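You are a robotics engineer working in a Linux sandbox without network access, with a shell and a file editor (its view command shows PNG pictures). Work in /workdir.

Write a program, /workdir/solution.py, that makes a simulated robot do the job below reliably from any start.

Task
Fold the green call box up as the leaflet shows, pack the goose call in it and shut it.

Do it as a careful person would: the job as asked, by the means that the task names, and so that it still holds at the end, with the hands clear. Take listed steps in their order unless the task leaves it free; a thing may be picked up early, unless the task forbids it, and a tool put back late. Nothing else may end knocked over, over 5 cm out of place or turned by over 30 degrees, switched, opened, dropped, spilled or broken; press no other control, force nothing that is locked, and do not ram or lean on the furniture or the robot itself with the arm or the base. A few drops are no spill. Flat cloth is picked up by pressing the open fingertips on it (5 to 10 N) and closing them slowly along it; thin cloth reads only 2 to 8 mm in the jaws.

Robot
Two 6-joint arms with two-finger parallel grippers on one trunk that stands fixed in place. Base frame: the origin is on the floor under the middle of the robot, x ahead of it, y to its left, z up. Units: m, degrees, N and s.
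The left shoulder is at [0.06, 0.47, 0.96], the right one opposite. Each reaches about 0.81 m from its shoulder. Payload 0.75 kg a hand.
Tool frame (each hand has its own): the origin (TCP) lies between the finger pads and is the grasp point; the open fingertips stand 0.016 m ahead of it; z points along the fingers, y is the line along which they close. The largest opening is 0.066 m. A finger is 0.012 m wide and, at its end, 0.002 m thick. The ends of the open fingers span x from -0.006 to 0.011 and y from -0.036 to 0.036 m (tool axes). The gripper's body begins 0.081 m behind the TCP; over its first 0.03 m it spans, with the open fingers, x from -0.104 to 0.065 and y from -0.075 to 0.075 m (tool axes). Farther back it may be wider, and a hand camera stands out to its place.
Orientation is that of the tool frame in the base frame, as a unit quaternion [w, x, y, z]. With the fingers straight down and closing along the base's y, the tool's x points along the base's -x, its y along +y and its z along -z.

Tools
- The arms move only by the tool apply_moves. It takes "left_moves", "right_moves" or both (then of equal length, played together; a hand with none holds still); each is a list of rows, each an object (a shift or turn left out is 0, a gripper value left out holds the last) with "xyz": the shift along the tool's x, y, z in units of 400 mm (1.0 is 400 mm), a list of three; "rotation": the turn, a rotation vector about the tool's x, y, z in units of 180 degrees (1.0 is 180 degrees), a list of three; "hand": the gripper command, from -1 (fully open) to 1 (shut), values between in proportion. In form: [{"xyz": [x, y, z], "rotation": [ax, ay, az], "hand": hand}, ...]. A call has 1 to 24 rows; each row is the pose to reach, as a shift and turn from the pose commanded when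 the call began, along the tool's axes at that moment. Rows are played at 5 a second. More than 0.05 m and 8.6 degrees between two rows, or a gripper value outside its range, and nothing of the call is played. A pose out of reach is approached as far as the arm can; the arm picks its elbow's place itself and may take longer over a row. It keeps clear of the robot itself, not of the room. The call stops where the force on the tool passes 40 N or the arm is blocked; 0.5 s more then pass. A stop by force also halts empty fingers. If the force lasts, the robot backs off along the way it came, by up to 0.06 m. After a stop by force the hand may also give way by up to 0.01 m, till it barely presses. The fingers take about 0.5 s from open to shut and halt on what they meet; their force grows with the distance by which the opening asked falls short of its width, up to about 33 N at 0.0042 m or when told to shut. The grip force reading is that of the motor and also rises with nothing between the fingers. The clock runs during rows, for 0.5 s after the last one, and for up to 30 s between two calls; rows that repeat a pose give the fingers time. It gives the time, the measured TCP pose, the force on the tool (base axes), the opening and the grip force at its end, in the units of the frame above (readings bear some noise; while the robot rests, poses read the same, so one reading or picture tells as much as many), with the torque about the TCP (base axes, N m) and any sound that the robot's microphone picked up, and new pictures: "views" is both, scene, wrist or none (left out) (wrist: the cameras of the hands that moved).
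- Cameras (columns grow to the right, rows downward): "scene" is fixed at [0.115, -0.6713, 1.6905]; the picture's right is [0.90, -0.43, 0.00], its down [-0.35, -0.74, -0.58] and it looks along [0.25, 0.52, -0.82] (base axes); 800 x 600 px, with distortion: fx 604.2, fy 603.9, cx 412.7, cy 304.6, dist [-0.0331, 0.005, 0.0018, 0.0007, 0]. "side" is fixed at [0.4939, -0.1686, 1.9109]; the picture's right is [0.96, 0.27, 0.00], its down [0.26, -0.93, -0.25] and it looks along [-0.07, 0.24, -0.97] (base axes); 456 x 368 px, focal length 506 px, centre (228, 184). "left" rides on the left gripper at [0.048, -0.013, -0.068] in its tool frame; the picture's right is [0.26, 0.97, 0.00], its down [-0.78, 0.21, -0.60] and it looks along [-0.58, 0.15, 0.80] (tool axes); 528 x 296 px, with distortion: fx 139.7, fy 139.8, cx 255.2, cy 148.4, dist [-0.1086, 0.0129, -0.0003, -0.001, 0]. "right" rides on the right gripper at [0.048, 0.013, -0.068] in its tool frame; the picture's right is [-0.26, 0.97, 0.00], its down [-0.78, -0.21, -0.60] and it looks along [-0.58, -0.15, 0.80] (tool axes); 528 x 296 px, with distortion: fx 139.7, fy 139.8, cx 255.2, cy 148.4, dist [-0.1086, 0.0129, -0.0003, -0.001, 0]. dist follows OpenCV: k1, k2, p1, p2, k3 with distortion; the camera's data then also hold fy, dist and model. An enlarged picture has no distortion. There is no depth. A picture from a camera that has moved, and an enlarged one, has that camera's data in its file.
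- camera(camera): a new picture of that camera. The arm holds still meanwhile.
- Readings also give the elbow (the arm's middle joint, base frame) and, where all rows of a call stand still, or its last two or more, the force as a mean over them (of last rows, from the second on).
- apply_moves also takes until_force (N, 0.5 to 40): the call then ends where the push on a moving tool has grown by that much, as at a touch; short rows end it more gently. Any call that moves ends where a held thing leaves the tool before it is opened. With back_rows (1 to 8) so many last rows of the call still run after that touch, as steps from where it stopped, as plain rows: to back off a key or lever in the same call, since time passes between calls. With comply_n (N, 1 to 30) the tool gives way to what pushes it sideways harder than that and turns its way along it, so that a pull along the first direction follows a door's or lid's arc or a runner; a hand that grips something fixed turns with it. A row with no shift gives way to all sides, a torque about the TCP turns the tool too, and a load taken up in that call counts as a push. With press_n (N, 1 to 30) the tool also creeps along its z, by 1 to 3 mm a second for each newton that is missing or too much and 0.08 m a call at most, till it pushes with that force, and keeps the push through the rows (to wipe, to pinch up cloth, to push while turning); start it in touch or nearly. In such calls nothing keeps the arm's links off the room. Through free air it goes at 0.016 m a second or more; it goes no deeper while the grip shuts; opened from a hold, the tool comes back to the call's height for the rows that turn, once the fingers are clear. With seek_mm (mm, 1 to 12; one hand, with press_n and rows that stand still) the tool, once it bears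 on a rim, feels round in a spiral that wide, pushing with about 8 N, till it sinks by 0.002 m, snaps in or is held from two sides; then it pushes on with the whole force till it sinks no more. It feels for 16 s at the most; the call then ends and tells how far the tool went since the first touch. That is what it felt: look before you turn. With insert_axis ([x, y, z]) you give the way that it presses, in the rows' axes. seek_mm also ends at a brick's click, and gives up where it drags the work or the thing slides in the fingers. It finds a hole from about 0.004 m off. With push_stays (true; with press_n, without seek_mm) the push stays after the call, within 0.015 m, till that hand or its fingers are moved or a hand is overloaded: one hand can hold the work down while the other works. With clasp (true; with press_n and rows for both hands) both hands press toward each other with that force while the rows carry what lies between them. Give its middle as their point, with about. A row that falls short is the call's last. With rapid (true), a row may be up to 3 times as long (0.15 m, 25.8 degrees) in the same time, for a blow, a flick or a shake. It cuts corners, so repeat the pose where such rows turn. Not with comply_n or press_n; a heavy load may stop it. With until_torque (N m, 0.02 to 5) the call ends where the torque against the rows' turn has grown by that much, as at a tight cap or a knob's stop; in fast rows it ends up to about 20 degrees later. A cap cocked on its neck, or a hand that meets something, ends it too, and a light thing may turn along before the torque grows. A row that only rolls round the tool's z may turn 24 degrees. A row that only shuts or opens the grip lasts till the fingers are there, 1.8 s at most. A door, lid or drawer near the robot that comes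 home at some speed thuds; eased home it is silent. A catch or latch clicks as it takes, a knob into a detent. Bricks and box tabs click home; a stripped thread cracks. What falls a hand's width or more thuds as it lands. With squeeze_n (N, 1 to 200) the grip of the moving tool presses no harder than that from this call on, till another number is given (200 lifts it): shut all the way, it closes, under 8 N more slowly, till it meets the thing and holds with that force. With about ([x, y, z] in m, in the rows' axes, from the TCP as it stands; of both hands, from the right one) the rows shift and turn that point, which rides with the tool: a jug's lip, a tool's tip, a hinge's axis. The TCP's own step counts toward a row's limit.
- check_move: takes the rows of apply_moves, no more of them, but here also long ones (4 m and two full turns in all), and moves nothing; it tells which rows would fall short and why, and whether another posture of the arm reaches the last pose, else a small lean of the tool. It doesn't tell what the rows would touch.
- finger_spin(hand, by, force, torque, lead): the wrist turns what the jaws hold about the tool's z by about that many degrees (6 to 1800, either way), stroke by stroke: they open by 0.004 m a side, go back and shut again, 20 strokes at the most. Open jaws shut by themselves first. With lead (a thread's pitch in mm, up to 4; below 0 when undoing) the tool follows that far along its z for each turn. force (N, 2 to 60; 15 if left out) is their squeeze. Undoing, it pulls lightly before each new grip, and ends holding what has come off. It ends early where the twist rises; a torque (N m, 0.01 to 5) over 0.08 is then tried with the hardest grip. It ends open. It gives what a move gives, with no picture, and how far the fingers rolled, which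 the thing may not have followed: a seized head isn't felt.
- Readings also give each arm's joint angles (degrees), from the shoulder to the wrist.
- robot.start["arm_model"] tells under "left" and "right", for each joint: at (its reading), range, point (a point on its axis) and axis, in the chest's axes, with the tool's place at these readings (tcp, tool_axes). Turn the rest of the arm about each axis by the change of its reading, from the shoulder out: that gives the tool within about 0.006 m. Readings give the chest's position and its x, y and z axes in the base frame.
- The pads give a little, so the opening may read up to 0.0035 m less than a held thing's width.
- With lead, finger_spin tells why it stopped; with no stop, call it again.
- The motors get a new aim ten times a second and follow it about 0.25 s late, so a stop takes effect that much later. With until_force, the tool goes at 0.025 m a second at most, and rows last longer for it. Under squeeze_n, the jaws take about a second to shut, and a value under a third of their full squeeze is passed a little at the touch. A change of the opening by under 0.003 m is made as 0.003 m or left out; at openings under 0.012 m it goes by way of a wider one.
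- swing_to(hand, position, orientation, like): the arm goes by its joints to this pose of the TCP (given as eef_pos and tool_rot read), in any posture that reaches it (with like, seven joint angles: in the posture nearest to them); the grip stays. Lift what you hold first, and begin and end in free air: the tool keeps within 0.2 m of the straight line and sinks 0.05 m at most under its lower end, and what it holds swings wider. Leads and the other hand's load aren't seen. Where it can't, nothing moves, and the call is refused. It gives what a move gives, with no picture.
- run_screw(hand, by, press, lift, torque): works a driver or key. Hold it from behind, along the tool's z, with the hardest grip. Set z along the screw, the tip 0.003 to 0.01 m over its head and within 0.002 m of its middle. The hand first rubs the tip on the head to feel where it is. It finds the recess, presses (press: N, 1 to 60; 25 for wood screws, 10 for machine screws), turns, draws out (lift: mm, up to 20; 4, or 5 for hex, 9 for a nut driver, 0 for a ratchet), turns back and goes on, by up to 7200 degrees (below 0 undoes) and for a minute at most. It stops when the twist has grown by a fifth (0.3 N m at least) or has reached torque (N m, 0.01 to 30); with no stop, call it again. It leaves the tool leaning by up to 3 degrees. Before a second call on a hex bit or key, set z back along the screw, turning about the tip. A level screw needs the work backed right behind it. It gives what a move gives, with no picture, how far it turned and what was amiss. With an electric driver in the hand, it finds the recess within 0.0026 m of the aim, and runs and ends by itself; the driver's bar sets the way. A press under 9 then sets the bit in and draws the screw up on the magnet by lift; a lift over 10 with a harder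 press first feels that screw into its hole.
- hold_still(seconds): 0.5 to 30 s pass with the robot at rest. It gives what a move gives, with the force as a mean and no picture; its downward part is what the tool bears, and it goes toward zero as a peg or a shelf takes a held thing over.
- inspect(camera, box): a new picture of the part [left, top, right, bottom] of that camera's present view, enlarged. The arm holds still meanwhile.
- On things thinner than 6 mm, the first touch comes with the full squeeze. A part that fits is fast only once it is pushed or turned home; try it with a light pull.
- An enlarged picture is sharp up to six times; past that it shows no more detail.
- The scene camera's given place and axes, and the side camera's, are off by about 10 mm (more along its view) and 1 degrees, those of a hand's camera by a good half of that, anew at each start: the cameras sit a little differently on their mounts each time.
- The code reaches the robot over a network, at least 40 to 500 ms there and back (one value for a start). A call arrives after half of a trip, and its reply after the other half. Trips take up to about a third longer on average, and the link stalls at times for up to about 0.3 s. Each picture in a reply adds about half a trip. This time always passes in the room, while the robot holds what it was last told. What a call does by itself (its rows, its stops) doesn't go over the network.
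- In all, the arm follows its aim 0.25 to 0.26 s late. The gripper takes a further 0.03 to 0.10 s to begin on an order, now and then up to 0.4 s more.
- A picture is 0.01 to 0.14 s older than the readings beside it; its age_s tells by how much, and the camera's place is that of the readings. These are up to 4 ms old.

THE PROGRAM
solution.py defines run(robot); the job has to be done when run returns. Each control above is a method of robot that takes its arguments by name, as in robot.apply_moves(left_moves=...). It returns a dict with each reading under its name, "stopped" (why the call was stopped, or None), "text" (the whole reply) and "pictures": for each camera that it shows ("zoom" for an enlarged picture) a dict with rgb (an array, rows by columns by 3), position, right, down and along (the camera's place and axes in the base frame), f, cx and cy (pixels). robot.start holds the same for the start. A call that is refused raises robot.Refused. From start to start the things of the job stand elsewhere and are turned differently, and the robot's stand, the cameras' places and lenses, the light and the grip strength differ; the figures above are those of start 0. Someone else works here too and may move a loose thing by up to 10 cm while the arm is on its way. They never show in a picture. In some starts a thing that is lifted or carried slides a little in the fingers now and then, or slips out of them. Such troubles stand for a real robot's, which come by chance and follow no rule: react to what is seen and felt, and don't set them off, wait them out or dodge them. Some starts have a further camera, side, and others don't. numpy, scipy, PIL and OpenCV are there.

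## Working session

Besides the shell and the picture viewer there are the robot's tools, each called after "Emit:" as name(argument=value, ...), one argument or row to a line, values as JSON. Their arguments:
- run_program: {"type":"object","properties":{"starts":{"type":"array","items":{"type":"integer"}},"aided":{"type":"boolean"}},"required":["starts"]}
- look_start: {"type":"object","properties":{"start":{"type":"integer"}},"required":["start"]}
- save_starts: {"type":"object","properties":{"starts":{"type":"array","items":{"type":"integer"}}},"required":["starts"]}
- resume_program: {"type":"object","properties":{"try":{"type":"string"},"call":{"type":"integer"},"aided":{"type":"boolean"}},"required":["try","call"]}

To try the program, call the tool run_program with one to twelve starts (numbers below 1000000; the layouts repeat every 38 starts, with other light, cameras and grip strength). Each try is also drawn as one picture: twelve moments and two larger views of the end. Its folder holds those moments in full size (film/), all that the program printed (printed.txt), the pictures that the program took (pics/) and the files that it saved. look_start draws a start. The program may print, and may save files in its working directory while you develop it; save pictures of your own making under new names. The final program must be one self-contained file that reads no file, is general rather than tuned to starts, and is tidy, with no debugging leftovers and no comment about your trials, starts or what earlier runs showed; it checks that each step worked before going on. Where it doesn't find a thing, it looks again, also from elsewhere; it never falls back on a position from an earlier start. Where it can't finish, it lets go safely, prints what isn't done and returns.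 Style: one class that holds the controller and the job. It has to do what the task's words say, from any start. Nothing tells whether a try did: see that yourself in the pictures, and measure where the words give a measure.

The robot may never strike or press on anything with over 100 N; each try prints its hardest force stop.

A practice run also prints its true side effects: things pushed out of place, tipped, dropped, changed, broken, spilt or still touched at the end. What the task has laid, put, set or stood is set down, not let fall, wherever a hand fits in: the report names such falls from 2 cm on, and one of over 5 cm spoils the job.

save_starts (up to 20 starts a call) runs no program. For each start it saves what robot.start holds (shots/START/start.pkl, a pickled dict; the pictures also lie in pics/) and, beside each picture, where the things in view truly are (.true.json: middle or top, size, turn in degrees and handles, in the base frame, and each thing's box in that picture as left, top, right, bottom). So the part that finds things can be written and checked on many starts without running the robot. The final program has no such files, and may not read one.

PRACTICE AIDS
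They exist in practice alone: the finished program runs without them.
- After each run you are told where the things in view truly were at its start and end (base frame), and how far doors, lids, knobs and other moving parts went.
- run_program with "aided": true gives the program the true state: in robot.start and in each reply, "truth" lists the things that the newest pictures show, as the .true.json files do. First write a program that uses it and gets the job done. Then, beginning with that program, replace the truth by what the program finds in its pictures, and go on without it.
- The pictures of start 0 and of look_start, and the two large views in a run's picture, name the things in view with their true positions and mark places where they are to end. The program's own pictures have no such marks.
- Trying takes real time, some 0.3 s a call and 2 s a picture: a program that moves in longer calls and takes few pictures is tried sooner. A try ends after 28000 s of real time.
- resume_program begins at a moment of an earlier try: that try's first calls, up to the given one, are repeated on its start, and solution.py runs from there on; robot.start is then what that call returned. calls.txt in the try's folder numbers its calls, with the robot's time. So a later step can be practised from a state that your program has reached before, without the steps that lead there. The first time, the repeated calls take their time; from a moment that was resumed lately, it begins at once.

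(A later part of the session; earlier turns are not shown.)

```bash
cd /workdir && cat src/f_sides.py src/g_lid.py dev/s8.py dev/hook.py dev/mk.py
```

```text
    # ---------------------------------------------------------------- the ears and the side walls

    def pinch(self, height, gap, v=30):
        """The right hand astride the front wall."""
        return self.tip('right', (-51.5, v, height), aim(90), gap)

    def turn_box(self, origin, yaw):
        """Take the box by its front wall and slide it to a new place."""
        self.travel(right=self.pinch(100, 44))
        self.move(step=15, right=[self.pinch(28, 44), self.pinch(28, 0), self.pinch(28, 0)])
        (first, start), route = (self.origin, self.yaw), []
        for t in np.linspace(0, 1, 17)[1:]:
            self.expect(first + t**2 * (origin - first), start + t * (yaw - start))
            route.append(self.pinch(28, 0))
        self.move(right=route)
        self.move(step=15, right=[self.pinch(28, 0), self.pinch(28, 30), self.pinch(100, 30)])

    def press_base(self, hand, v=15):
        """Hold the box down with the shut fingertips on its base."""
        def stick(height, force=0):
            return self.tip(hand, (-5, v, height), aim(180, 5, -5), push=(0, 0, -force))

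        self.travel(**{hand: stick(110)})
        self.move(step=25, **{hand: [stick(14)]})
        self.move(step=4, **{hand: [stick(3, 12)]})

    def fold_ear(self, hand, end):
        def stick(angle, share=1.0, clear=0):
            up, inward = np.array([-end * sind(angle), cosd(angle), 0]), np.array([-end * cosd(angle), -sind(angle), 0])
            R = rz(end * 14 * max(0, angle - 60) / 95) @ aim(-90, 52)
            return self.tip(hand, [end * 53, 95, 15] + 32 * up - (3.5 + clear) * inward, R,
                            push=inward * share * 0.28 * moment(max(angle, 0)) / 32)

        start = stick(-25, clear=12)
        self.move(**{hand: [start._replace(p=start.p + rz(self.yaw) @ [0, 45 * SIDE[hand], 10]), start]})
        for angles in ((0, 20, 40, 60), (80, 100, 120), (135, 147, 156)):
            self.move(step=8, **{hand: [stick(a) for a in angles]})
        self.wait(10)
        self.move(step=8, **{hand: [stick(a, max(0, a - 90) / 70) for a in (140, 120, 100, 80)]})
        self.move(**{hand: [self.shifted(hand, (0, 75, 12))]})

    def fold_ears(self, hand):
        self.travel(**{hand: self.tip(hand, (70, 190, 80), aim(-90, 52))})
        self.press_base(OTHER[hand])
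        for end in (BACK, FRONT):
            self.fold_ear(hand, end)
        self.box.update({'front': 72, 'back': 69, hand + ' front ear': 103, hand + ' back ear': 96})
        self.move(**{hand: [self.shifted(hand, (0, 0, 90))], OTHER[hand]: [self.shifted(OTHER[hand], (0, 0, 110))]})

    def on_ear(self, hand, u, w, force=0, v=76):
        """The shut fingers laid across the top of the back ear: pressing there brings the back wall upright."""
        return self.tip(hand, (u, v, w), aim(0, 62), push=(0, 0, -force))

    def grip_front(self, hand, height, gap, force=0, tilt=0, v=40, lean=22):
        """A hand astride the front wall, out of the other hand's way; `tilt` raises the box's far side."""
        edge = np.array([0, 98.3, 0])
        return self.tip(hand, edge + rx(-tilt) @ ([-51.5, v, height] - edge), aim(90, lean + tilt), gap,
                        push=(0, 0, -force))

    def roll_side(self, hand):
        """Raise the outer wall and roll the inner wall over the ears: one finger backs the one, one leads the other."""
        other = OTHER[hand]

        def finger(point, lean, gap=0, push=(0, 0, 0)):
            return self.tip(hand, np.add(point, (3, 0, 0)), rx(-lean) @ aim(back=-18), gap, -1, push)

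        def lead(*stages):
            return {hand: [finger(on_inner_wall(outer, inner, radius), lean, gap, 2 * across(inner)[1])
                           for outer, inner, radius, lean, gap in stages]}

        def astride(height, gap, force=0):
            return self.tip(hand, (3, 95, height), aim(back=-18), gap, push=(0, 0, -force))

        def let_go():
            self.move(step=15, **{other: [self.grip_front(other, w, g) for w, g in ((33, 0), (33, 30), (100, 30))]})

        self.travel(**{hand: aside(hand), other: self.grip_front(other, 100, 50)})
        self.move(step=15, **{other: [self.grip_front(other, 33, g) for g in (50, 0, 0)]})
        self.expect((400, 0), -11 * SIDE[hand])
        self.move(step=10, turn=3, **{other: [self.grip_front(other, 35, 0)]})
        self.travel(**{hand: finger((0, 265, 70), 47)})
        self.move(step=15, turn=3, **{other: [self.grip_front(other, 33, 0, 2, 13)], hand: [finger((0, 255, 18), 47)]})
        self.move(step=15, **{hand: [finger((0, 205, 18), 47)]})
        self.move(turn=3, **{other: [self.grip_front(other, 33, 0), self.grip_front(other, 33, 0, 10)]})
        self.move(step=12, **lead((22, 30, 38, 50, 0), (35, 48, 38, 50, 0), (52, 75, 38, 50, 30), (65, 98, 38, 52, 62)))
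        self.move(step=12, **lead((78, 118, 39, 54, 63), (90, 135, 40, 54, 63), (90, 165, 42, 35, 57)))
        if hand == 'left':
            let_go()
            self.travel(**{other: self.on_ear(other, -10, 110, v=125)})
            self.move(**{other: [self.on_ear(other, 24, 72)]})
            self.move(step=4, **{other: [self.on_ear(other, 18, 59, 4), self.on_ear(other, 11, 50, 5)]})
        for stages in (((90, 185, 42, 22, 52), (90, 200, 42, 11, 47)), ((90, 225, 42, 0, 37),), ((90, 245, 42, 0, 26),)):
            self.move(step=12, **lead(*stages)) or self.move(step=12, **lead(stages[-1]))
        self.box.update({'front': 89, 'back': 89, hand + ' top': 94, hand + ' inner': 86,
                         **{hand + name: 90 for name in (' outer', ' front ear', ' back ear')}})
        self.move(**{hand: [astride(32, 0)] * 3})
        self.move(**{hand: [astride(32, 0)] * 2}, squeeze_n=9)
        self.move(step=2, **{hand: [astride(28, 0, 6), astride(20, 0, 9)]})
        self.move(step=15, **{hand: [astride(20, 30), astride(100, 30)]}, squeeze_n=200)
        if hand == 'left':
            self.move(**{other: [self.on_ear(other, 10, 70), self.on_ear(other, -10, 110, v=125)]})
        self.move(**{hand: [self.on_ear(hand, -5, 110, v=82), self.on_ear(hand, -5, 74, v=82)]})
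        self.move(step=3, **{hand: [self.on_ear(hand, -5, 65, 8, 82)] * 2})
        self.move(**{hand: [self.on_ear(hand, -5, 110, v=110)]})
        if hand == 'right':
            let_go()

    # ---------------------------------------------------------------- the call and the lid

    def find_call(self, near=None):
        """The call's centre and heading: looked for close by if its place is about known, else over the whole table."""
        gazes = [((430, -220), 0, 12, -10, 270), ((430, -80), 0, 25, -15, 270), ((480, -200), 90, 0, -25, 300),
                 ((380, 60), 0, 40, 0, 270), ((380, -330), 0, -10, -10, 270)]
        for gaze in ([] if near is None else [(near, 0, 15, -15, 190)]) + gazes:
            pose = self.gaze('right', *gaze)
            if inverse('right', pose.p, pose.R) is not None:
                self.travel(right=pose)
                misfit, *call = min(calls_in(self.view('right')), default=[99], key=lambda found: found[0])
                if misfit < 22:
                    return call
        raise Trouble('the goose call is not to be seen')

    def over_call(self, centre, heading, lean, height, gap):
        """The right hand astride the call, leaning along it."""
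        R = rz(heading) @ ry(lean) @ DOWN
        return Pose(centre + [0, 0, 5 + height] - 2.5 * R[:, 0], R, float(gap), np.zeros(3))

    def grasp_for(self, *places):
        """How to turn and lean the hand so that it can hold the call at each of these centres and headings."""
        def cost(turn, lean):
            poses = [self.over_call(centre, heading + turn, lean, w, 0) for centre, heading in places for w in (0, 90)]
            if max(np.linalg.norm(pose.p - WRIST * pose.R[:, 2] - SHOULDER['right']) for pose in poses) > 590:
                return np.inf
            rolls = np.array([inverse('right', pose.p, pose.R)[5] for pose in poses])
            return 10 * abs(lean) + np.abs(rolls).max() if np.ptp(rolls) < 190 and np.abs(rolls).max() < 165 else np.inf

        best = min(((turn, lean) for turn in (0, 180) for lean in range(-40, 41, 8)), key=lambda grasp: cost(*grasp))
        return best if cost(*best) < np.inf else None

    def take_call(self, centre, heading, lean):
        """Check from just above that the call still lies there, and grip it; its place if that worked."""
        for _ in range(3):
            hover = self.over_call(centre, heading, lean, 90, OPEN)
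            self.travel(right=hover._replace(p=hover.p + 25 * hover.R[:, 0] * [1, 1, 0]))
            found = [call for misfit, *call in calls_in(self.view('right')) if misfit < 30]
            seen, seen_heading = min(found, default=(np.zeros(3), 0), key=lambda call: np.linalg.norm(call[0] - centre))
            moved, turned = np.linalg.norm(seen - centre), wrap(seen_heading - heading, 180)
            if moved > 40 or abs(turned) > 20:
                return None
            centre, heading = seen, heading + turned
            if moved < 12:
                break
        self.move(step=15, right=[self.over_call(centre, heading, lean, *stage) for stage in
                                  ((50, OPEN), (0, OPEN), (0, OPEN), (0, 0), (0, 0))])
        return (centre, heading) if 22 < self.gap('right') < 38 else None

    def release_call(self):
        route = [self.shifted('right', (0, 0, w), OPEN) for w in (1, 1, 90)]
        self.move(step=20, right=route) or self.move(step=20, right=route)

    def park_call(self):
        """Lay the call aside, where neither the card nor the hands will come."""
        centre = None
        for _ in range(6):
            centre, heading = self.find_call(centre)
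            if centre[0] - 66 * abs(cosd(heading)) > 545:
                return
            for turn in sorted(wrap(np.array([90, -90]) - heading), key=abs):
                grasp = self.grasp_for((centre, heading), (PARK, heading + turn))
                if grasp:
                    break
            else:
                raise Trouble('the goose call is out of reach')
            heading, lean = heading + grasp[0], grasp[1]
            held = self.take_call(centre, heading, lean)
            if held:
                middle = np.r_[min(500, (centre[0] + PARK[0]) / 2), (centre[1:] + PARK[1:]) / 2]
                route = [(*held, 14), (middle, heading + turn / 2, 14), (PARK, heading + turn, 14)]
                if self.move(step=30, right=[self.over_call(p, a, lean, w, 0) for p, a, w in route]):
                    self.move(step=5, right=[self.over_call(PARK, heading + turn, lean, 0, 0)] * 2)
                centre = self.pose('right').p
            self.release_call()
        raise Trouble('the goose call could not be laid aside')

    def pack_call(self):
        def held(u, height, gap=0, v=0):
            return self.tip('right', (u, v, 19 + height), aim(-90, 0, -20), gap, depth=12)

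        if not (self.travel(right=held(-50, 75, v=210)) and self.move(step=30, right=[held(-35, 75), held(0, 55), held(6, 15)])):
            return False
        self.move(step=4, right=[held(6, 2), held(6, 2)])
        self.move(step=20, right=[held(6, 2, 40), held(6, 2, 40), held(-5, 50, 40), held(-50, 110, 40), held(-70, 120, 40, 200)])
        return True

    def hold_front(self, hand, origin, yaw, v=40, lean=22):
        self.travel(**{hand: self.grip_front(hand, 100, 50, v=v, lean=lean)})
        self.move(step=15, **{hand: [self.grip_front(hand, 33, g, v=v, lean=lean) for g in (50, 0, 0)]})
        self.expect(origin, yaw)
        self.move(step=10, turn=3, **{hand: [self.grip_front(hand, w, 0, f, v=v, lean=lean) for w, f in ((35, 0), (33, 10))]})

    def leave(self, hand):
        self.move(step=15, **{hand: [self.shifted(hand, (0, 0, 0)), self.shifted(hand, (0, 0, 0), 30),
                                     self.shifted(hand, (-5, 0, 70), 30)]})
        self.travel(**{hand: aside(hand)})

    def by_lid(self, lid, gap=0, force=0, v=72):
        """The right hand astride the lid, from the side."""
        return self.tip('right', on_lid(lid, 60 + (v - 72) / 4, 0, v), aim(-90, 68, -lid), gap, push=(0, 0, -force))

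    def by_flap(self, lid, flap, gap=0, force=0, radius=28):
        """The left hand astride the tuck flap."""
        place = on_lid(lid, LID, 0, 25) + radius * along(BACK, 90 + lid + flap)[0]
        return self.tip('left', place, aim(-90, 15, -lid - flap), gap, push=(0, 0, -force))

    def hold_lid(self):
        """Pinch the lid past its flat wing, and press the box onto the table by it."""
        self.travel(right=self.by_lid(-15, OPEN, v=165))
        self.move(step=20, right=[self.by_lid(-15, OPEN), self.by_lid(AJAR, 20), self.by_lid(AJAR), self.by_lid(AJAR)])
        self.move(right=[self.by_lid(AJAR, force=8)])

    def bend_flap(self):
        """Pinch the tuck flap, bend it past square and keep hold of it where it springs back to."""
        def turn(*stages):
            self.move(left=[self.by_flap(lid, flap) for lid, flap in stages],
                      right=[self.by_lid(lid, force=8) for lid, _ in stages])

        self.travel(left=self.by_flap(AJAR, 20, OPEN, radius=90))
        self.move(step=20, left=[self.by_flap(AJAR, 10, OPEN, radius=60), self.by_flap(AJAR, 0, OPEN)] + [self.by_flap(AJAR, 0)] * 2)
        turn((-12, 20), (-16, 40), (-20, 60))
        turn((-23, 80), (-26, 100), (-26, 118))
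        turn((-22, 100), (-15, 80), (AJAR, 65))
        self.box['flap'] = 60
        self.move(left=[self.by_flap(AJAR, 65, force=8)])

    def fold_wing(self, hand):
        """Fold a wing round onto the lid and pinch it there, so that it springs back no further than square."""
        def finger(angle, gap, clear, radius=36):
            place = on_lid(AJAR, 55, radius * sind(angle) - clear * cosd(angle), 86.9 + radius * cosd(angle) + clear * sind(angle))
            return self.tip(hand, place, aim(-90, 68, -AJAR), gap, -1)

        self.travel(**{hand: finger(0, 50, 20, 85)})
        self.move(step=15, **{hand: [finger(0, 50, 20)]})
        for stages in (((0, 50, 4), (20, 50, 4), (40, 50, 4), (60, 50, 3)), ((80, 50, 2), (100, 48, 2), (115, 42, 2)),
                       ((130, 32, 1.5), (145, 24, 1.5), (160, 16, 1.5))):
            route = [finger(*stage) for stage in stages]
            self.move(step=10, **{hand: route}) or self.move(step=10, **{hand: route[-1:]})
        self.wait(6)
        self.box[hand + ' wing'] = 95
        self.move(step=15, **{hand: [finger(140, 40, 3), finger(110, 50, 3), finger(80, 50, 6), finger(30, 50, 10, 90)]})

    def fold_lid(self):
        self.hold_front('left', (355, 20), 0)
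        self.hold_lid()
        self.leave('left')
        self.mark('held')
        self.fold_wing('left')
        self.mark('wingL')
        self.move(left=[self.shifted('left', (-20, 40, 120))])
        self.bend_flap()
        self.mark('flap')
        self.move(step=20, right=[self.by_lid(AJAR), self.by_lid(AJAR, 40), self.by_lid(AJAR, 50, v=165)])
        self.fold_wing('right')
        self.move(step=20, left=[self.by_flap(AJAR, 65), self.by_flap(AJAR, 65, 30), self.by_flap(AJAR, 65, 30, radius=85)])
        self.travel(left=aside('left'))

    def shut_lid(self):
        """Draw the lid down by its flap, squeeze the two together, lead the flap in and press the lid home."""
        def on_top(lid, flap, back, gap, force=0):
            return self.tip('left', on_flap(lid, flap, 36) + [0, 10, 0], aim(-90, 12, back), gap, -1, (0, 0, -force))

        def tent(lid, flap, down_lid):
            span = on_lid(lid, LID - down_lid, -1.5) - on_flap(lid, flap, 36)
            return on_top(lid, flap, -np.degrees(np.arctan2(span[2], span[0])), np.linalg.norm(span), 3)

        def press(lid, back, gap, force):
            return self.tip('left', on_lid(lid, 66, -1.5, 10), aim(-90, 12, back), gap, 1, (0, 0, -force))

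        start = on_top(-15, 55, 5, OPEN)
        self.travel(left=start._replace(p=start.p + rz(self.yaw) @ [-25, 30, 35]), right=self.on_ear('right', 0, 85, v=130))
        self.move(step=20, left=[start], right=[self.on_ear('right', 0, 72, v=96)])
        self.move(step=3, right=[self.on_ear('right', 0, 65, 14, 96)])
        self.steer('left', [on_top(0, 70, 12, 50, 3), tent(15, 80, 16), tent(30, 92, 25), tent(42, 108, 30), tent(52, 116, 30),
                            tent(60, 116, 31), tent(68, 112, 32), press(69, -22, 52, 4), press(75, -10, OPEN, 6),
                            press(84, -6, OPEN, 8), press(93, -3, OPEN, 11)])
        self.wait(10)
        self.box.update(lid=91, flap=88)
        self.move(step=10, left=[self.shifted('left', (0, 0, 10)), self.shifted('left', (0, 0, 60))],
                  right=[self.shifted('right', (0, 0, 10)), self.shifted('right', (0, 40, 40))])
        self.travel(**{h: aside(h) for h in HANDS})
        self.wait(20)
def run(robot):
    global FMIN; FMIN=16
    c=Dev(robot)
    def look(**k):
        a=c.look(**k)
        if DRY: return
        seen=dict(c.box); c.true_box(); true=dict(c.box); c.box=seen if a else true
        d={n:seen[n]-true[n] for n in seen}
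        say('  look %.2f'%a,fmt([d['x'],d['y'],wrap(d['yaw'])],1),{n:(round(seen[n]),round(true[n]),round(c.sure[n])) for n in list(PANELS)[1:] if abs(d[n])>5})
        if a and np.hypot(d['x'],d['y'])>8: say('  LOOK WRONG'); c.box=true
    def cal():
        for h in HANDS: c.take_over(h)
        c.calibrate(); say('offset',*[fmt(c.offset[h],2) for h in HANDS]); c.off()
    def turn():
        for i in range(6):
            look()
            if abs(c.yaw-95)<6 and np.hypot(c.box['x']-335,c.box['y']-50)<25: break
            c.drag(np.array([335,50,740.]),95)
    def ears(h): c.fold_ears(h); look(front=15,back=15,**{h+'_front_ear':40,h+'_back_ear':40})
    def side(h): c.roll_side(h); look(front=15,back=15,**{h+'_outer':20})
    def pack():
        centre=PARK
        for i in range(5):
            centre,heading=c.find_call(centre); turn,lean=c.grasp_for((centre,heading))
            held=c.take_call(centre,heading+turn,lean)
            if held and c.move(step=25,right=[c.over_call(*held,lean,75,0)]) and c.pack_call(): break
            centre=c.pose('right').p; c.release_call()
        look(lid=10)
    steps=[('cal',cal),('parked',c.park_call),('turned',turn),('loose',lambda:(c.loosen_flap(),look(lid=8))),('front',c.fold_front),
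      ('walls',lambda:(c.fold_back(),look(front=20,back=20,lid=20,flap=10))),('faced',lambda:(c.turn_box(np.array([385,0,740.]),0),look())),
      ('earsL',lambda:ears('left')),('earsR',lambda:ears('right')),('sideL',lambda:side('left')),('sideR',lambda:side('right')),
      ('wings',lambda:(c.fold_lid(),look(lid=15,flap=25,left_wing=30,right_wing=30))),
      ('packed',pack),('shut',lambda:(c.shut_lid(),look(lid=20)))]
    names=[None]+[n for n,_ in steps]
    try:
        for n,f in steps[names.index(MARK):]:
            f(); c.mark(n)
    finally: c.done()

# ------------------------------------------------------------------ development harness
import pickle, time, base64, zlib
_out=open('out.txt','w')
def say(*a): print(*a,file=_out,flush=True)
def fmt(v,k=0): return '['+' '.join('%.*f'%(k,x) for x in v)+']'
SHORT={'front wall':'F','back wall':'B','lid':'Lid','tuck flap':'T'}
for _a in('left','right'):
    for _n,_k in(('front ear','fe'),('back ear','be'),('outer wall','o'),('wall top','t'),('inner wall','i'),('lid wing','w')): SHORT[_a+' '+_n]=_a[0].upper()+_k
def truth_of(r): return {t['name']:t for t in r.get('truth',[])}
class Dev(BoxPacker):
    SKIP=('robot','reply','log','marks','shown','pics')
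    def __init__(s,robot):
        super().__init__(robot); s.n=0; s.pics=[]; s.T={}; s.fing={}; s.log=[]; s.marks={}; s.shown={}; s.cams={k:{a:(b if a!='rgb' else b.shape) for a,b in v.items()} for k,v in robot.start.get('pictures',{}).items()}
        if STATE: s.__dict__.update(pickle.loads(zlib.decompress(base64.b64decode(STATE)))); s.goal={h:Pose(*g) for h,g in s.goal.items()}
    def mark(s,name):
        d={k:v for k,v in s.__dict__.items() if k not in s.SKIP}; d['goal']={h:tuple(g) for h,g in s.goal.items()}
        s.marks[name]=(s.n,pickle.dumps(d)); pickle.dump(s.marks,open('marks.pkl','wb')); say('==',name,'call',s.n,'t=%.0f'%s.reply['time'])
    def local(s,h):
        P=s.pose(h); return rz(s.yaw).T@(P.p+P.R@[2.5,s.fing.get(h,0)*s.goal[h].gap/2,16]-s.origin)*[1,SIDE[h],1]
    def call(s,name,**k):
        r=super().call(name,**k); s.n+=1
        s.log.append((s.n,name,{a:b for a,b in k.items() if not a.endswith('moves')},{a:b for a,b in r.items() if a!='pictures'},dict(s.command),{h:tuple(g) for h,g in s.goal.items()}))
        s.T.update(truth_of(r))
        if name=='camera' and not DRY: s.pics.append(dict(n=s.n,camera=k['camera'],picture=r['pictures'][k['camera']],q={h:s.joints(h) for h in HANDS},offset=dict(s.offset),mount=dict(s.mount),box=dict(s.box),truth=dict(s.T),after=list(s.marks)[-1:] ))
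        if name in('apply_moves','hold_still','swing_to'):
            o='#%d'%s.n
            for h in HANDS:
                if h+'_moves' in k:
                    P=s.pose(h); g=s.goal[h]; e=rz(s.yaw).T@(P.p-g.p)*[1,SIDE[h],1]
                    o+=' %s%s e%s'%(h[0].upper(),fmt(s.local(h)),fmt(e))
                    if g.gap<12: o+=' g%.1f'%s.gap(h)
                    if np.linalg.norm(r[h+'_wrist_force'])>FMIN: o+=' F'+fmt(rz(s.yaw).T@r[h+'_wrist_force']*[1,SIDE[h],1])
            T=truth_of(r); now={SHORT[n[15:]]:round(t['now']) for n,t in sorted(T.items()) if 'now' in t}
            b=T.get('green call box')
            if b: now['box']=(*[round(1000*x) for x in b['centre']],round(b['yaw']+90))+((b['tilt'],) if b['tilt'] else ())
            b=T.get('goose call')
            if b: now['call']=(*[round(1000*x) for x in b['centre']],round(b['yaw']))+((b['tilt'],) if b['tilt'] else ())
            o+=' |'+''.join(' %s=%s'%(a,str(v).replace(' ','')) for a,v in now.items() if s.shown.get(a,0)!=v); s.shown.update(now)
            extra=[l[:110] for l in r['text'].split('\n') if l and not l.startswith(('time','left','right','chest','stops so far'))]
            say(o,*[l[:170] for l in extra])
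        return r
    def tip(s,hand,point,R,gap=0.,finger=0,*a,**k):
        s.fing[hand]=finger*SIDE[hand]; return super().tip(hand,point,R,gap,finger,*a,**k)
    def true_box(s):
        b=s.T['green call box']; s.expect(1000*np.array(b['centre']),b['yaw']+90); s.box.update({n[15:].replace('wall top','top').replace(' wall','').replace('lid wing','wing').replace('tuck ',''):t['now'] for n,t in s.T.items() if 'now' in t})
    def off(s):
        b=s.T.get('green call box')
        if b and not DRY: say('  seen-true',fmt([s.box['x']-1000*b['centre'][0],s.box['y']-1000*b['centre'][1],wrap(s.yaw-b['yaw']-90)],1))
    def snap(s,cam='scene',size=520,at=(0,0,50)):
        if DRY: return
        c=s.cams[cam]; d=(s.origin+at)/1000-c['position']; z=d@c['along']
        u=c['cx']+c['f']*(d@c['right'])/z; v=c['cy']+c['f']*(d@c['down'])/z; w=c['f']*size/z/2000
        H,W=c['rgb'][:2]; hh=w*H/W; u=np.clip(u,w,W-w); v=np.clip(v,hh,H-hh)
        return s.call('inspect',camera=cam,box=[int(u-w),int(v-hh),int(u+w),int(v+hh)])
    def done(s): pickle.dump(s.log,open('log.pkl','wb')); pickle.dump(s.pics,open('pics.pkl','wb'))
DRY=False; FMIN=20
import sys,pickle,base64,zlib,glob
# mk.py exp.py [run mark]: solution.py = src + harness + experiment
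src=''.join(open(f).read() for f in sorted(glob.glob('src/*.py')) if 'z_' not in f)+open('dev/hook.py').read()
state=None;mark=None
if len(sys.argv)>2:
    run=glob.glob('runs/'+sys.argv[2]+'*')[0]; mark=sys.argv[3]; n,d=pickle.load(open(run+'/marks.pkl','rb'))[mark]
    state=base64.b64encode(zlib.compress(d)).decode(); print('resume',run[5:],'call',n)
src+='STATE=%r\nMARK=%r\n'%(state,mark)
open('solution.py','w').write(src+open('dev/'+sys.argv[1]).read())
```

```bash
cd /workdir && cat src/b_eyes.py; cat dev/dry.py; cat dev/o.sh dev/tile.py dev/lib.py
```

```text
# A picture: the camera's place, axes and lens, and how green, light and orange each pixel is beside the table.
View = namedtuple('View', 'p R lens green light orange')


def view_of(picture):
    rgb = cv2.GaussianBlur(np.asarray(picture['rgb'], np.float32), (0, 0), 0.6)
    least = rgb.min(axis=2)
    r, g, b = np.moveaxis(rgb / np.median(rgb[least >= np.percentile(least, 85)], axis=0), 2, 0)
    dist = picture.get('dist')
    lens = (picture['f'], picture.get('fy', picture['f']), picture['cx'] - 0.5, picture['cy'] - 0.5,
            *(np.zeros(5) if dist is None else dist))
    orange = np.minimum((r - b) / (r + 0.1) - 0.24, (r - g) / (r + 0.1) - 0.03)
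    return View(1000 * np.array(picture['position']), np.column_stack([picture[k] for k in ('right', 'down', 'along')]),
                lens, g - 0.7 * r - 0.3 * b, (r + g + b) / 3, orange)


def project(view, points):
    """The pixels of points; those outside the lens's field land far off the picture."""
    fx, fy, cx, cy, k1, k2, p1, p2, k3 = view.lens
    x, y, z = np.moveaxis((points - view.p) @ view.R, -1, 0)
    z = np.maximum(z, np.hypot(x, y) / 4 + 1e-6)
    x, y = x / z, y / z
    r = x * x + y * y
    grow = 1 + r * (k1 + r * (k2 + r * k3)) if k2 > 0 else 1 + np.minimum(r, 1) * (k1 + np.minimum(r, 1) * k2)
    return np.stack([fx * (x * grow + 2 * p1 * x * y + p2 * (r + 2 * x * x)) + cx,
                     fy * (y * grow + p1 * (r + 2 * y * y) + 2 * p2 * x * y) + cy], -1)


def outward(view, points, directions):
    """The pixels of points on an outline, and the outline's normals there."""
    pixels = project(view, points)
    way = project(view, points + directions) - pixels
    return pixels, way[:, ::-1] * [1, -1] / (np.linalg.norm(way, axis=1)[:, None] + 1e-9)


def sample(image, pixels, outside=0.0):
    return map_coordinates(image, [pixels[..., 1], pixels[..., 0]], order=1, cval=outside)


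def evidence(view):
    """1 where a pixel shows card, -1 where it shows what lies behind, 0 where the dark robot may hide either."""
    return np.where(view.green > 0.1, 1, np.where(view.light > 0.45, -1, 0)).astype(np.float32)


def seen_side(view, points, normals):
    return points + 1.5 * normals * np.sign(((view.p - points) * normals).sum(axis=1))[:, None]


def silhouette(shape, pixels):
    mask = np.zeros(shape, np.uint8)
    for panel in range(len(RIMS)):
        cv2.fillPoly(mask, [np.round(16 * pixels[OWNER == panel]).astype(np.int32)], 1, shift=4)
    return mask


def search(views, box, span, turn):
    """The place and yaw, up to `span` and `turn` from those given, at which the box covers the most green."""
    place, steps = placement(box)[0], np.arange(-span - 300, span + 301, 5.0)
    grid = place + np.stack(np.meshgrid(steps, steps, 0), -1)[:, :, 0]
    maps = [sample(evidence(view), project(view, grid)) for view in views]

    def match(yaw):
        points, score = folded({**box, 'yaw': yaw})[0], 0
        for view, seen in zip(views, maps):
            shadow = view.p + (points - view.p) * (view.p[2] - place[2]) / np.maximum(view.p[2] - points[:, 2:], 20)
            score += cv2.matchTemplate(seen, np.float32(silhouette((121, 121), (shadow - place)[:, :2] / 5 + 60)), cv2.TM_CCORR)
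        _, best, _, at = cv2.minMaxLoc(score)
        return best, *(place[:2] + 5 * np.array(at) - span), wrap(yaw)

    _, x, y, yaw = max(map(match, box['yaw'] + np.arange(-turn, turn + 1, 4)))
    return {**box, 'x': x, 'y': y, 'yaw': yaw}


def overlap(views, maps, box):
    """How well the box's silhouette covers the green and keeps off the rest, as an area at the box (mm2)."""
    points, _, normals = folded(box)
    return sum(m[silhouette(m.shape, project(view, seen_side(view, points, normals))) > 0].sum()
               * (np.linalg.norm(placement(box)[0] - view.p) / view.lens[0])**2 for view, m in zip(views, maps))


def settle(views, box, loose):
    """Vary the loose values one by one, each by up to its allowance, for the best overlap."""
    maps = [evidence(view) for view in views]
    for share in (1, 0.3):
        for name, allowance in loose.items():
            trials = [{**box, name: box[name] + share * allowance * t} for t in np.linspace(-1, 1, 9)]
            scores = [overlap(views, maps, trial) for trial in trials] - 150 * np.abs(np.linspace(-1, 1, 9))
            box = trials[np.argmax(scores)]
    return box


def edges(view, box, reach):
    """Where the card's outline shows against something light, within `reach` pixels of where it is expected.

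    Gives the rim points' numbers, the pixels found and the outline's normals there, and how many were looked for.
    """
    points, directions, normals = folded(box)
    points = seen_side(view, points, normals)
    pixels, out = outward(view, points, directions)
    mask = silhouette(view.green.shape, pixels).astype(np.float32)
    before, after = (sample(mask, pixels[:, None] + s * np.array([2, 3.5, 5])[:, None] * out[:, None], 0.5).mean(axis=1)
                     for s in (-1, 1))
    chosen = np.flatnonzero((np.abs(before - after) > 0.9) & (RIM[:, 6] == 0))
    out, offsets = (out * np.sign(before - after)[:, None])[chosen], np.arange(-reach - 4, reach + 4.1, 0.5)
    lines = pixels[chosen, None] + offsets[:, None] * out[:, None]
    found, hidden = [], 0
    for i, n, green, light in zip(chosen, out, sample(view.green, lines, np.nan), sample(view.light, lines)):
        middle = len(offsets) // 2
        hidden += not (green[middle + 6] > 0.1 or light[middle + 6] > 0.45)
        fall = np.nan_to_num(green[5:-11] - green[11:-5]) * (light[14:-2] > 0.45) * (1 - 0.3 * np.abs(offsets[8:-8]) / reach)
        j = fall.argmax() + 8
        high, low = green[j - 8:j - 4].mean(), green[j + 5:j + 9].mean()
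        if fall.max() > 0.06 and high - low > 0.09 and low < 0.08:
            share = np.clip((green[j - 5:j + 6] - low) / (high - low), -0.2, 1.2)
            found.append([i, *(pixels[i] + (offsets[j - 5] - 0.25 + 0.5 * share.sum()) * n), *n])
    found = np.array(found).reshape(-1, 5)
    return found[:, 0].astype(int), found[:, 1:3], found[:, 3:], len(chosen) - hidden


def fit(views, box, loose, reaches=(10, 6, 3, 2)):
    """Fit the loose values to the card's outline in all views.

    Gives the state, the share of the outline in sight that agrees with it, and how sure each value is.
    """
    names, allowance = list(loose), np.array(list(loose.values()), float)
    x = np.zeros(len(names))

    def state(x):
        return {**box, **{name: box[name] + change for name, change in zip(names, x * allowance)}}

    def misses(x):
        points, _, normals = folded(state(x))
        return np.concatenate([((project(view, seen_side(view, points[i], normals[i])) - pixels) * out).sum(axis=1)
                               for view, (i, pixels, out, _) in zip(views, found)])

    for reach in reaches:
        found = [edges(view, state(x), reach) for view in views]
        miss = misses(x)
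        slope = np.column_stack([(misses(x + 0.001 * e) - miss) / 0.001 for e in np.eye(len(x))])
        step = np.zeros(len(x))
        for _ in range(8):
            weight = 1 / ((reach / 3)**2 + (miss + slope @ step)**2) / 3
            sureness = slope.T @ (weight[:, None] * slope) + np.eye(len(x))
            step = -np.linalg.solve(sureness, slope.T @ (weight * miss) + x)
        x = x + step
    agreed = (np.abs(misses(x)) < 1.5).sum() / max(30, sum(f[3] for f in found))
    return state(x), agreed, dict(zip(names, allowance * np.sqrt(np.diag(np.linalg.inv(sureness)))))


def calls_in(view):
    """Every orange patch of the call's size in a view, as its misfit, centre and heading."""
    grid = np.stack(np.meshgrid(np.arange(120, 820, 2.0), np.arange(-620, 520, 2.0), TABLE + 16), -1)[:, :, 0]
    pixels, disc = project(view, grid), cv2.getStructuringElement(cv2.MORPH_ELLIPSE, (7, 7))
    light = sample(view.light, pixels)
    mask = cv2.morphologyEx(np.uint8((sample(view.orange, pixels) > 0) & (light > 0.13)), cv2.MORPH_CLOSE, disc)
    clear = (light > 0.3) | (sample(view.green, pixels) > 0.06)
    found = []
    for contour in cv2.findContours(mask, cv2.RETR_EXTERNAL, cv2.CHAIN_APPROX_SIMPLE)[0]:
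        if not 400 < cv2.contourArea(contour) < 2500:
            continue
        patch = cv2.drawContours(np.zeros_like(mask), [contour], 0, 1, -1)
        points = grid[patch > 0]
        axes = np.linalg.eigh(np.cov(points[:, :2].T))[1]
        low, high = np.percentile(points[:, :2] @ axes, (0.5, 99.5), axis=0)
        centre = np.r_[axes @ (low + high) / 2, TABLE + 16]
        slant = np.abs((view.p - centre)[:2] @ axes) / (view.p - centre)[2]
        misfit = np.abs(high - low - [32 * np.hypot(1, slant[0]), 128 + 22 * slant[1]]).sum()
        around = cv2.dilate(patch, disc, iterations=2) > cv2.dilate(patch, disc)
        found.append((misfit + 60 * (1 - clear[around].mean()) + 5 * slant.sum(), centre,
                      np.degrees(np.arctan2(axes[1, 1], axes[0, 1]))))
    return found


def mounted(camera, mount, joints):
    """The place and axes of a camera: a hand's camera rides on the tool."""
    tcp, tool = forward(camera, joints) if camera in HANDS else (np.zeros(3), np.eye(3))
    return tcp + tool @ mount[0], tool @ mount[1]


def on_fingers(views, mount):
    """The mount of a hand's camera, shifted so that the open fingers show where they do in all its views."""
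    points, directions = np.moveaxis(np.array(
        [(start + t * np.array(way), -s * sense * np.array(way)) for s in (1, -1) for start, way, sense, steps in (
            ((-1.5, 33 * s, 16), (-0.338, 0.089 * s, -1), 1, range(3, 28, 2)),
            ((8.2, 35.1 * s, 16), (0.203, 0.428 * s, -1), -1, range(3, 28, 2)),
            ((0, 33 * s, 16), (1, 0, 0), -1, range(1, 6))) for t in steps]), 1, 0)
    view, light = views[0]._replace(p=mount[0], R=mount[1]), np.percentile([v.light for v in views], 80, axis=0)
    for reach in (14, 8, 4, 2):
        pixels, out = outward(view, points, directions)
        lines = pixels[:, None] + np.arange(-reach, reach + 0.1, 0.25)[:, None] * out[:, None]
        rise = sample(light, lines + out[:, None]) - sample(light, lines - out[:, None])
        found = lines[np.arange(len(lines)), rise.argmax(axis=1)]
        view = view._replace(p=least_squares(lambda p: ((project(view._replace(p=p), points) - found) * out).sum(axis=1),
                                             view.p, loss='soft_l1', f_scale=0.5).x)
    return view.p, view.R


def adjust(box, shots, offset, mount):
    """The blank's place, the joints' offsets and the cameras' mounts that best explain all shots of the blank.

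    A hand's camera may only swivel about the fingertips. Also gives by how many pixels the worst shot is still off.
    """
    def moved(camera, d):
        (p, R), tips = mount[camera], np.array([2.5, 0, 16])
        if camera in HANDS:
            return tips + turn_by(0.4 * d[3:]) @ (p - tips) + 0.15 * d[:3], turn_by(0.4 * d[3:]) @ R
        return p + 12 * d[:3], turn_by(d[3:]) @ R

    def unpack(x):
        return ({**box, 'x': box['x'] + 50 * x[0], 'y': box['y'] + 50 * x[1], 'yaw': box['yaw'] + 10 * x[2]},
                {h: offset[h] + 4 * d for h, d in zip(HANDS, x[3:15].reshape(2, 6))},
                {camera: moved(camera, d) for camera, d in zip(mount, x[15:].reshape(-1, 6))})

    def misses(x):
        blank, offsets, mounts = unpack(x)
        points, _, normals = folded(blank)
        for camera, q, view, (i, pixels, out, _) in shots:
            p, R = mounted(camera, mounts[camera], q + offsets[camera] if camera in HANDS else None)
            view = view._replace(p=p, R=R)
            yield ((project(view, seen_side(view, points[i], normals[i])) - pixels) * out).sum(axis=1)

    x = least_squares(lambda x: np.concatenate([*(m / 2 for m in misses(x)), x]), np.zeros(15 + 6 * len(mount)),
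                      loss='soft_l1', ftol=1e-5).x
    return *unpack(x), max(np.median(np.abs(m)) for m in misses(x))
# dry run of solution.py on a kinematic stand-in: reach, joint limits, clearances to table, deck and the other hand
import sys,pickle,numpy as np,os
from scipy.spatial import cKDTree
start=pickle.load(open('shots/%s/start.pkl'%(sys.argv[1] if len(sys.argv)>1 else 8),'rb'))
import json; start['truth']=[t for c in start['pictures'] for t in json.load(open('shots/%s/pics/000_%s.true.json'%(sys.argv[1] if len(sys.argv)>1 else 8,c)))['things']]
src=open('solution.py').read(); os.makedirs('/tmp/dry',exist_ok=True); os.chdir('/tmp/dry'); G={}; exec(src,G); G['DRY']=True; G['say']=lambda *a:print(*a) if a[0]=='==' else None
globals().update({k:G[k] for k in 'forward inverse linkage turn_by Rotation LIMITS HANDS Dev'.split()})
def boxpts(x,y,z,d=8):
    g=np.stack(np.meshgrid(*[np.linspace(a,b,max(2,int(abs(b-a)/d)+1)) for a,b in(x,y,z)]),-1).reshape(-1,3); return g
def hand_pts(h,gap):
    P=[boxpts((-20,20),(-75,75),(-70,-95)),boxpts((20,35),(-40,40),(-90,-95)),boxpts((-30,25),(-28,28),(-95,-165)),boxpts((-104,-60),(-22,22),(-92,-130)),boxpts((-60,-30),(-15,15),(-110,-130)),
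       boxpts((45,65),np.array([-23,-3])*(1 if h=='left' else -1),(-68,-88)),boxpts((-35,35),(-35,35),(-165,-235),12)]
    F=[]
    for t in np.arange(8,88,6):
        w=min(6+.34*t,27); a=.09*t; b=min(2+.37*t,24)
        for s in(1,-1): F+=[[2.5+x,s*(gap/2+y),16-t] for x in(-w,0,w) for y in(a,b)]
    return np.vstack(P),np.array(F)
class Fake:
    class Refused(Exception): pass
    def __init__(s):
        s.start=start; s.t=0; s.n=0; s.q={h:np.delete(np.array(start[h+'_joint angles']),2) for h in HANDS}; s.gap={h:66. for h in HANDS}; s.dev=None
    def state(s):
        r=dict(stopped=None,text='',time=s.t,pictures={},truth=start['truth'])
        for h in HANDS:
            p,R=forward(h,s.q[h]); x=Rotation.from_matrix(R).as_quat()
            r.update({h+'_eef_pos':p/1000,h+'_tool_rot':[x[3],*x[:3]],h+'_joint angles':np.insert(s.q[h],2,0),h+'_finger_gap':max(s.gap[h],3)/1000,h+'_wrist_force':np.zeros(3),h+'_gripper_force':0})
        return r
    def hold_still(s,seconds): s.t+=seconds; s.n+=1; return s.state()
    def camera(s,**k): s.n+=1; return s.state()
    inspect=swing_to=camera
    def apply_moves(s,**k):
        s.n+=1; rows={h:k[h+'_moves'] for h in HANDS if h+'_moves' in k}; base={h:forward(h,s.q[h]) for h in rows}; worst={}
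        def note(key,v,lim):
            if v<lim: worst[key]=min(worst.get(key,1e9),v)
        N=len(next(iter(rows.values())))
        for i in range(N):
            for h in rows:
                r=rows[h][i]; p,R=base[h]; q=inverse(h,p+R@np.array(r['xyz'])*400,R@turn_by(np.array(r['rotation'])*180),s.q[h])
                if q is None: note(h+' unreachable',0,1); continue
                note(h+' jump',-np.abs(q-s.q[h]).max(),-20); s.q[h]=q; s.gap[h]=33*(1-r['hand'])
                m=np.minimum(q-LIMITS[0],LIMITS[1]-q); note('%s limit j%d'%(h,m.argmin()),m.min(),6); note(h+' singular',abs(q[4]),14)
            W={}
            for h in HANDS:
                q=s.q[h]+s.dev.offset[h]; p,R,pts,_=linkage(h,q); B,F=hand_pts(h,s.gap[h]); B=p+B@R.T; F=p+F@R.T; W[h]=np.vstack([B,F])
                if h in rows:
                    note(h+' table',B[:,2].min()-740,5); X=W[h]; note(h+' deck',np.maximum(X[:,0]-180,X[:,2]-835).min(),15)
            if s.travelling:
                P=G['folded'](s.dev.box)[0]; M=np.array([P[G['OWNER']==k].mean(0) for k in range(len(G['RIMS']))])[G['OWNER']]; P=np.vstack([P+t*(M-P) for t in (0,.2,.4,.6,.8)])
                for h in rows: note(h+' box',cKDTree(P).query(W[h],distance_upper_bound=40)[0].min(),18)
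            note('hands',cKDTree(W['left']).query(W['right'],distance_upper_bound=40)[0].min(),22)
        s.t+=.2*N+.7
        if worst: print('  #%d'%s.dev.n,[fr.name+':%d'%fr.lineno for fr in __import__('traceback').extract_stack() if fr.filename=='<string>' and fr.name not in('call','play','move','travel','run','<lambda>')][-1:],{a:round(float(b)) for a,b in worst.items()})
        return s.state()
f=Fake(); init=Dev.__init__
def init2(s,robot):
    init(s,robot); f.dev=s
    if G['STATE']:
        for h in HANDS: f.q[h]=inverse(h,*s.command[h],np.array([45,30,100,0,120,0.])); f.gap[h]=s.goal[h].gap
        s.reply=f.state()
    else: s.T=G['truth_of'](start); tb(s); s.callat=[np.array(s.T['goose call']['centre'])*1000,s.T['goose call']['yaw']]
tb=Dev.true_box; Dev.__init__=init2; Dev.true_box=lambda s:None
Dev.miss=lambda s,h:np.zeros(3); Dev.view=lambda s,c:None; G['on_fingers']=lambda v,m:m
G['search']=lambda v,b,*a:dict(f.dev.box); G['fit']=lambda v,b,l,*a,**k:(b,1,dict.fromkeys(l,0)); G['edges']=lambda *a:None; G['adjust']=lambda b,sh,o,m:(b,o,m,0); G['settle']=lambda v,b,l:b
G['calls_in']=lambda v:[(0,*getattr(f.dev,'callat',(G['PARK'],90)))]
rc=Dev.release_call
def rel(s): s.callat=(G['PARK'],90); rc(s)
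Dev.release_call=rel
gp=Dev.gap; Dev.gap=lambda s,h:31 if sys._getframe(1).f_code.co_name=='take_call' else gp(s,h)
tr=Dev.travel; f.travelling=False
def trav(s,**k):
    f.travelling=True; r=tr(s,**k); f.travelling=False; return r
Dev.travel=trav
G['run'](f); print('time %.0f calls %d'%(f.t,f.n))
#!/bin/bash
# show the newest run's log (from a mark on) and tile its zooms
d=$(ls -d runs/* | tail -1); echo $d; tail -n ${1:-200} $d/out.txt; grep -A12 Traceback $d/printed.txt
ls $d/pics/*zoom*.png >/dev/null 2>&1 && python3 dev/tile.py /tmp/t.png ${2:-2} ${3:-600} $d/pics/*zoom*.png
import sys,cv2,numpy as np
# tile.py out cols width files...
out,cols,w=sys.argv[1],int(sys.argv[2]),int(sys.argv[3]); ims=[]
gam=1.0; fs=sys.argv[4:]
if fs[0].startswith('g='): gam=float(fs[0][2:]); fs=fs[1:]
for f in fs:
    im=cv2.imread(f); h=int(im.shape[0]*w/im.shape[1]); im=cv2.resize(im,(w,h),interpolation=cv2.INTER_AREA if w<im.shape[1] else cv2.INTER_CUBIC)
    im=(255*(im/255.)**gam).astype(np.uint8)
    cv2.putText(im,f.split('/')[-1][:-4],(3,14),0,.5,(0,0,255),1); ims.append(im)
H=max(i.shape[0] for i in ims); ims=[np.vstack([i,np.zeros((H-i.shape[0],w,3),np.uint8)]) for i in ims]
while len(ims)%cols: ims.append(np.zeros_like(ims[0]))
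cv2.imwrite(out,np.vstack([np.hstack(ims[i:i+cols]) for i in range(0,len(ims),cols)]))
import glob,pickle,json,time,sys,os
exec(''.join(open(f).read() for f in sorted(glob.glob('/workdir/src/*.py')) if 'z_' not in f))
np.set_printoptions(precision=1,suppress=True,linewidth=200)
def draw(view,rgb,box,k=2,crop=True):
    im=cv2.resize(np.asarray(rgb)[...,::-1].copy(),None,fx=k,fy=k,interpolation=cv2.INTER_CUBIC)
    P,_,N=folded(box); px=project(view,seen_side(view,P,N)); q=(px+.5)*k-.5
    for i in range(len(RIMS)): cv2.polylines(im,[np.round(16*q[OWNER==i]).astype(np.int32)],True,(255,0,255),1,cv2.LINE_AA,4)
    i,p,_,_=edges(view,box,2)
    for u in (p+.5)*k-.5: cv2.circle(im,tuple(np.round(u).astype(int)),1,(0,255,255),-1)
    if crop:
        lo=np.clip(q.min(0)-25,0,None).astype(int); hi=np.clip(q.max(0)+25,lo+20,None).astype(int); im=im[lo[1]:hi[1],lo[0]:hi[0]]
    return im
def sheet(ims,cols,w=400,h=300,out='/tmp/t.png'):
    T=[]
    for im in ims:
        t=np.zeros((h,w,3),np.uint8)
        if im.size:
            k=min(w/im.shape[1],h/im.shape[0]); im=cv2.resize(im,(max(1,int(im.shape[1]*k)),max(1,int(im.shape[0]*k))),interpolation=cv2.INTER_AREA); t[:im.shape[0],:im.shape[1]]=im
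        T.append(t)
    while len(T)%cols: T.append(0*T[0])
    cv2.imwrite(out,np.vstack([np.hstack(T[i:i+cols]) for i in range(0,len(T),cols)]))
def V(p):
    c=p['camera']; pp,R=mounted(c,p['mount'][c],p['q'][c]+p['offset'][c] if c in HANDS else None); return view_of(p['picture'])._replace(p=pp,R=R)
def key(n): return n[15:].replace('wall top','top').replace(' wall','').replace('lid wing','wing').replace('tuck ','')
def true_state(T):
    b=T['green call box']; s={**FLAT,'x':1000*b['centre'][0],'y':1000*b['centre'][1],'z':TABLE,'yaw':b['yaw']+90}
    s.update({key(n):t['now'] for n,t in T.items() if 'now' in t}); return s
```

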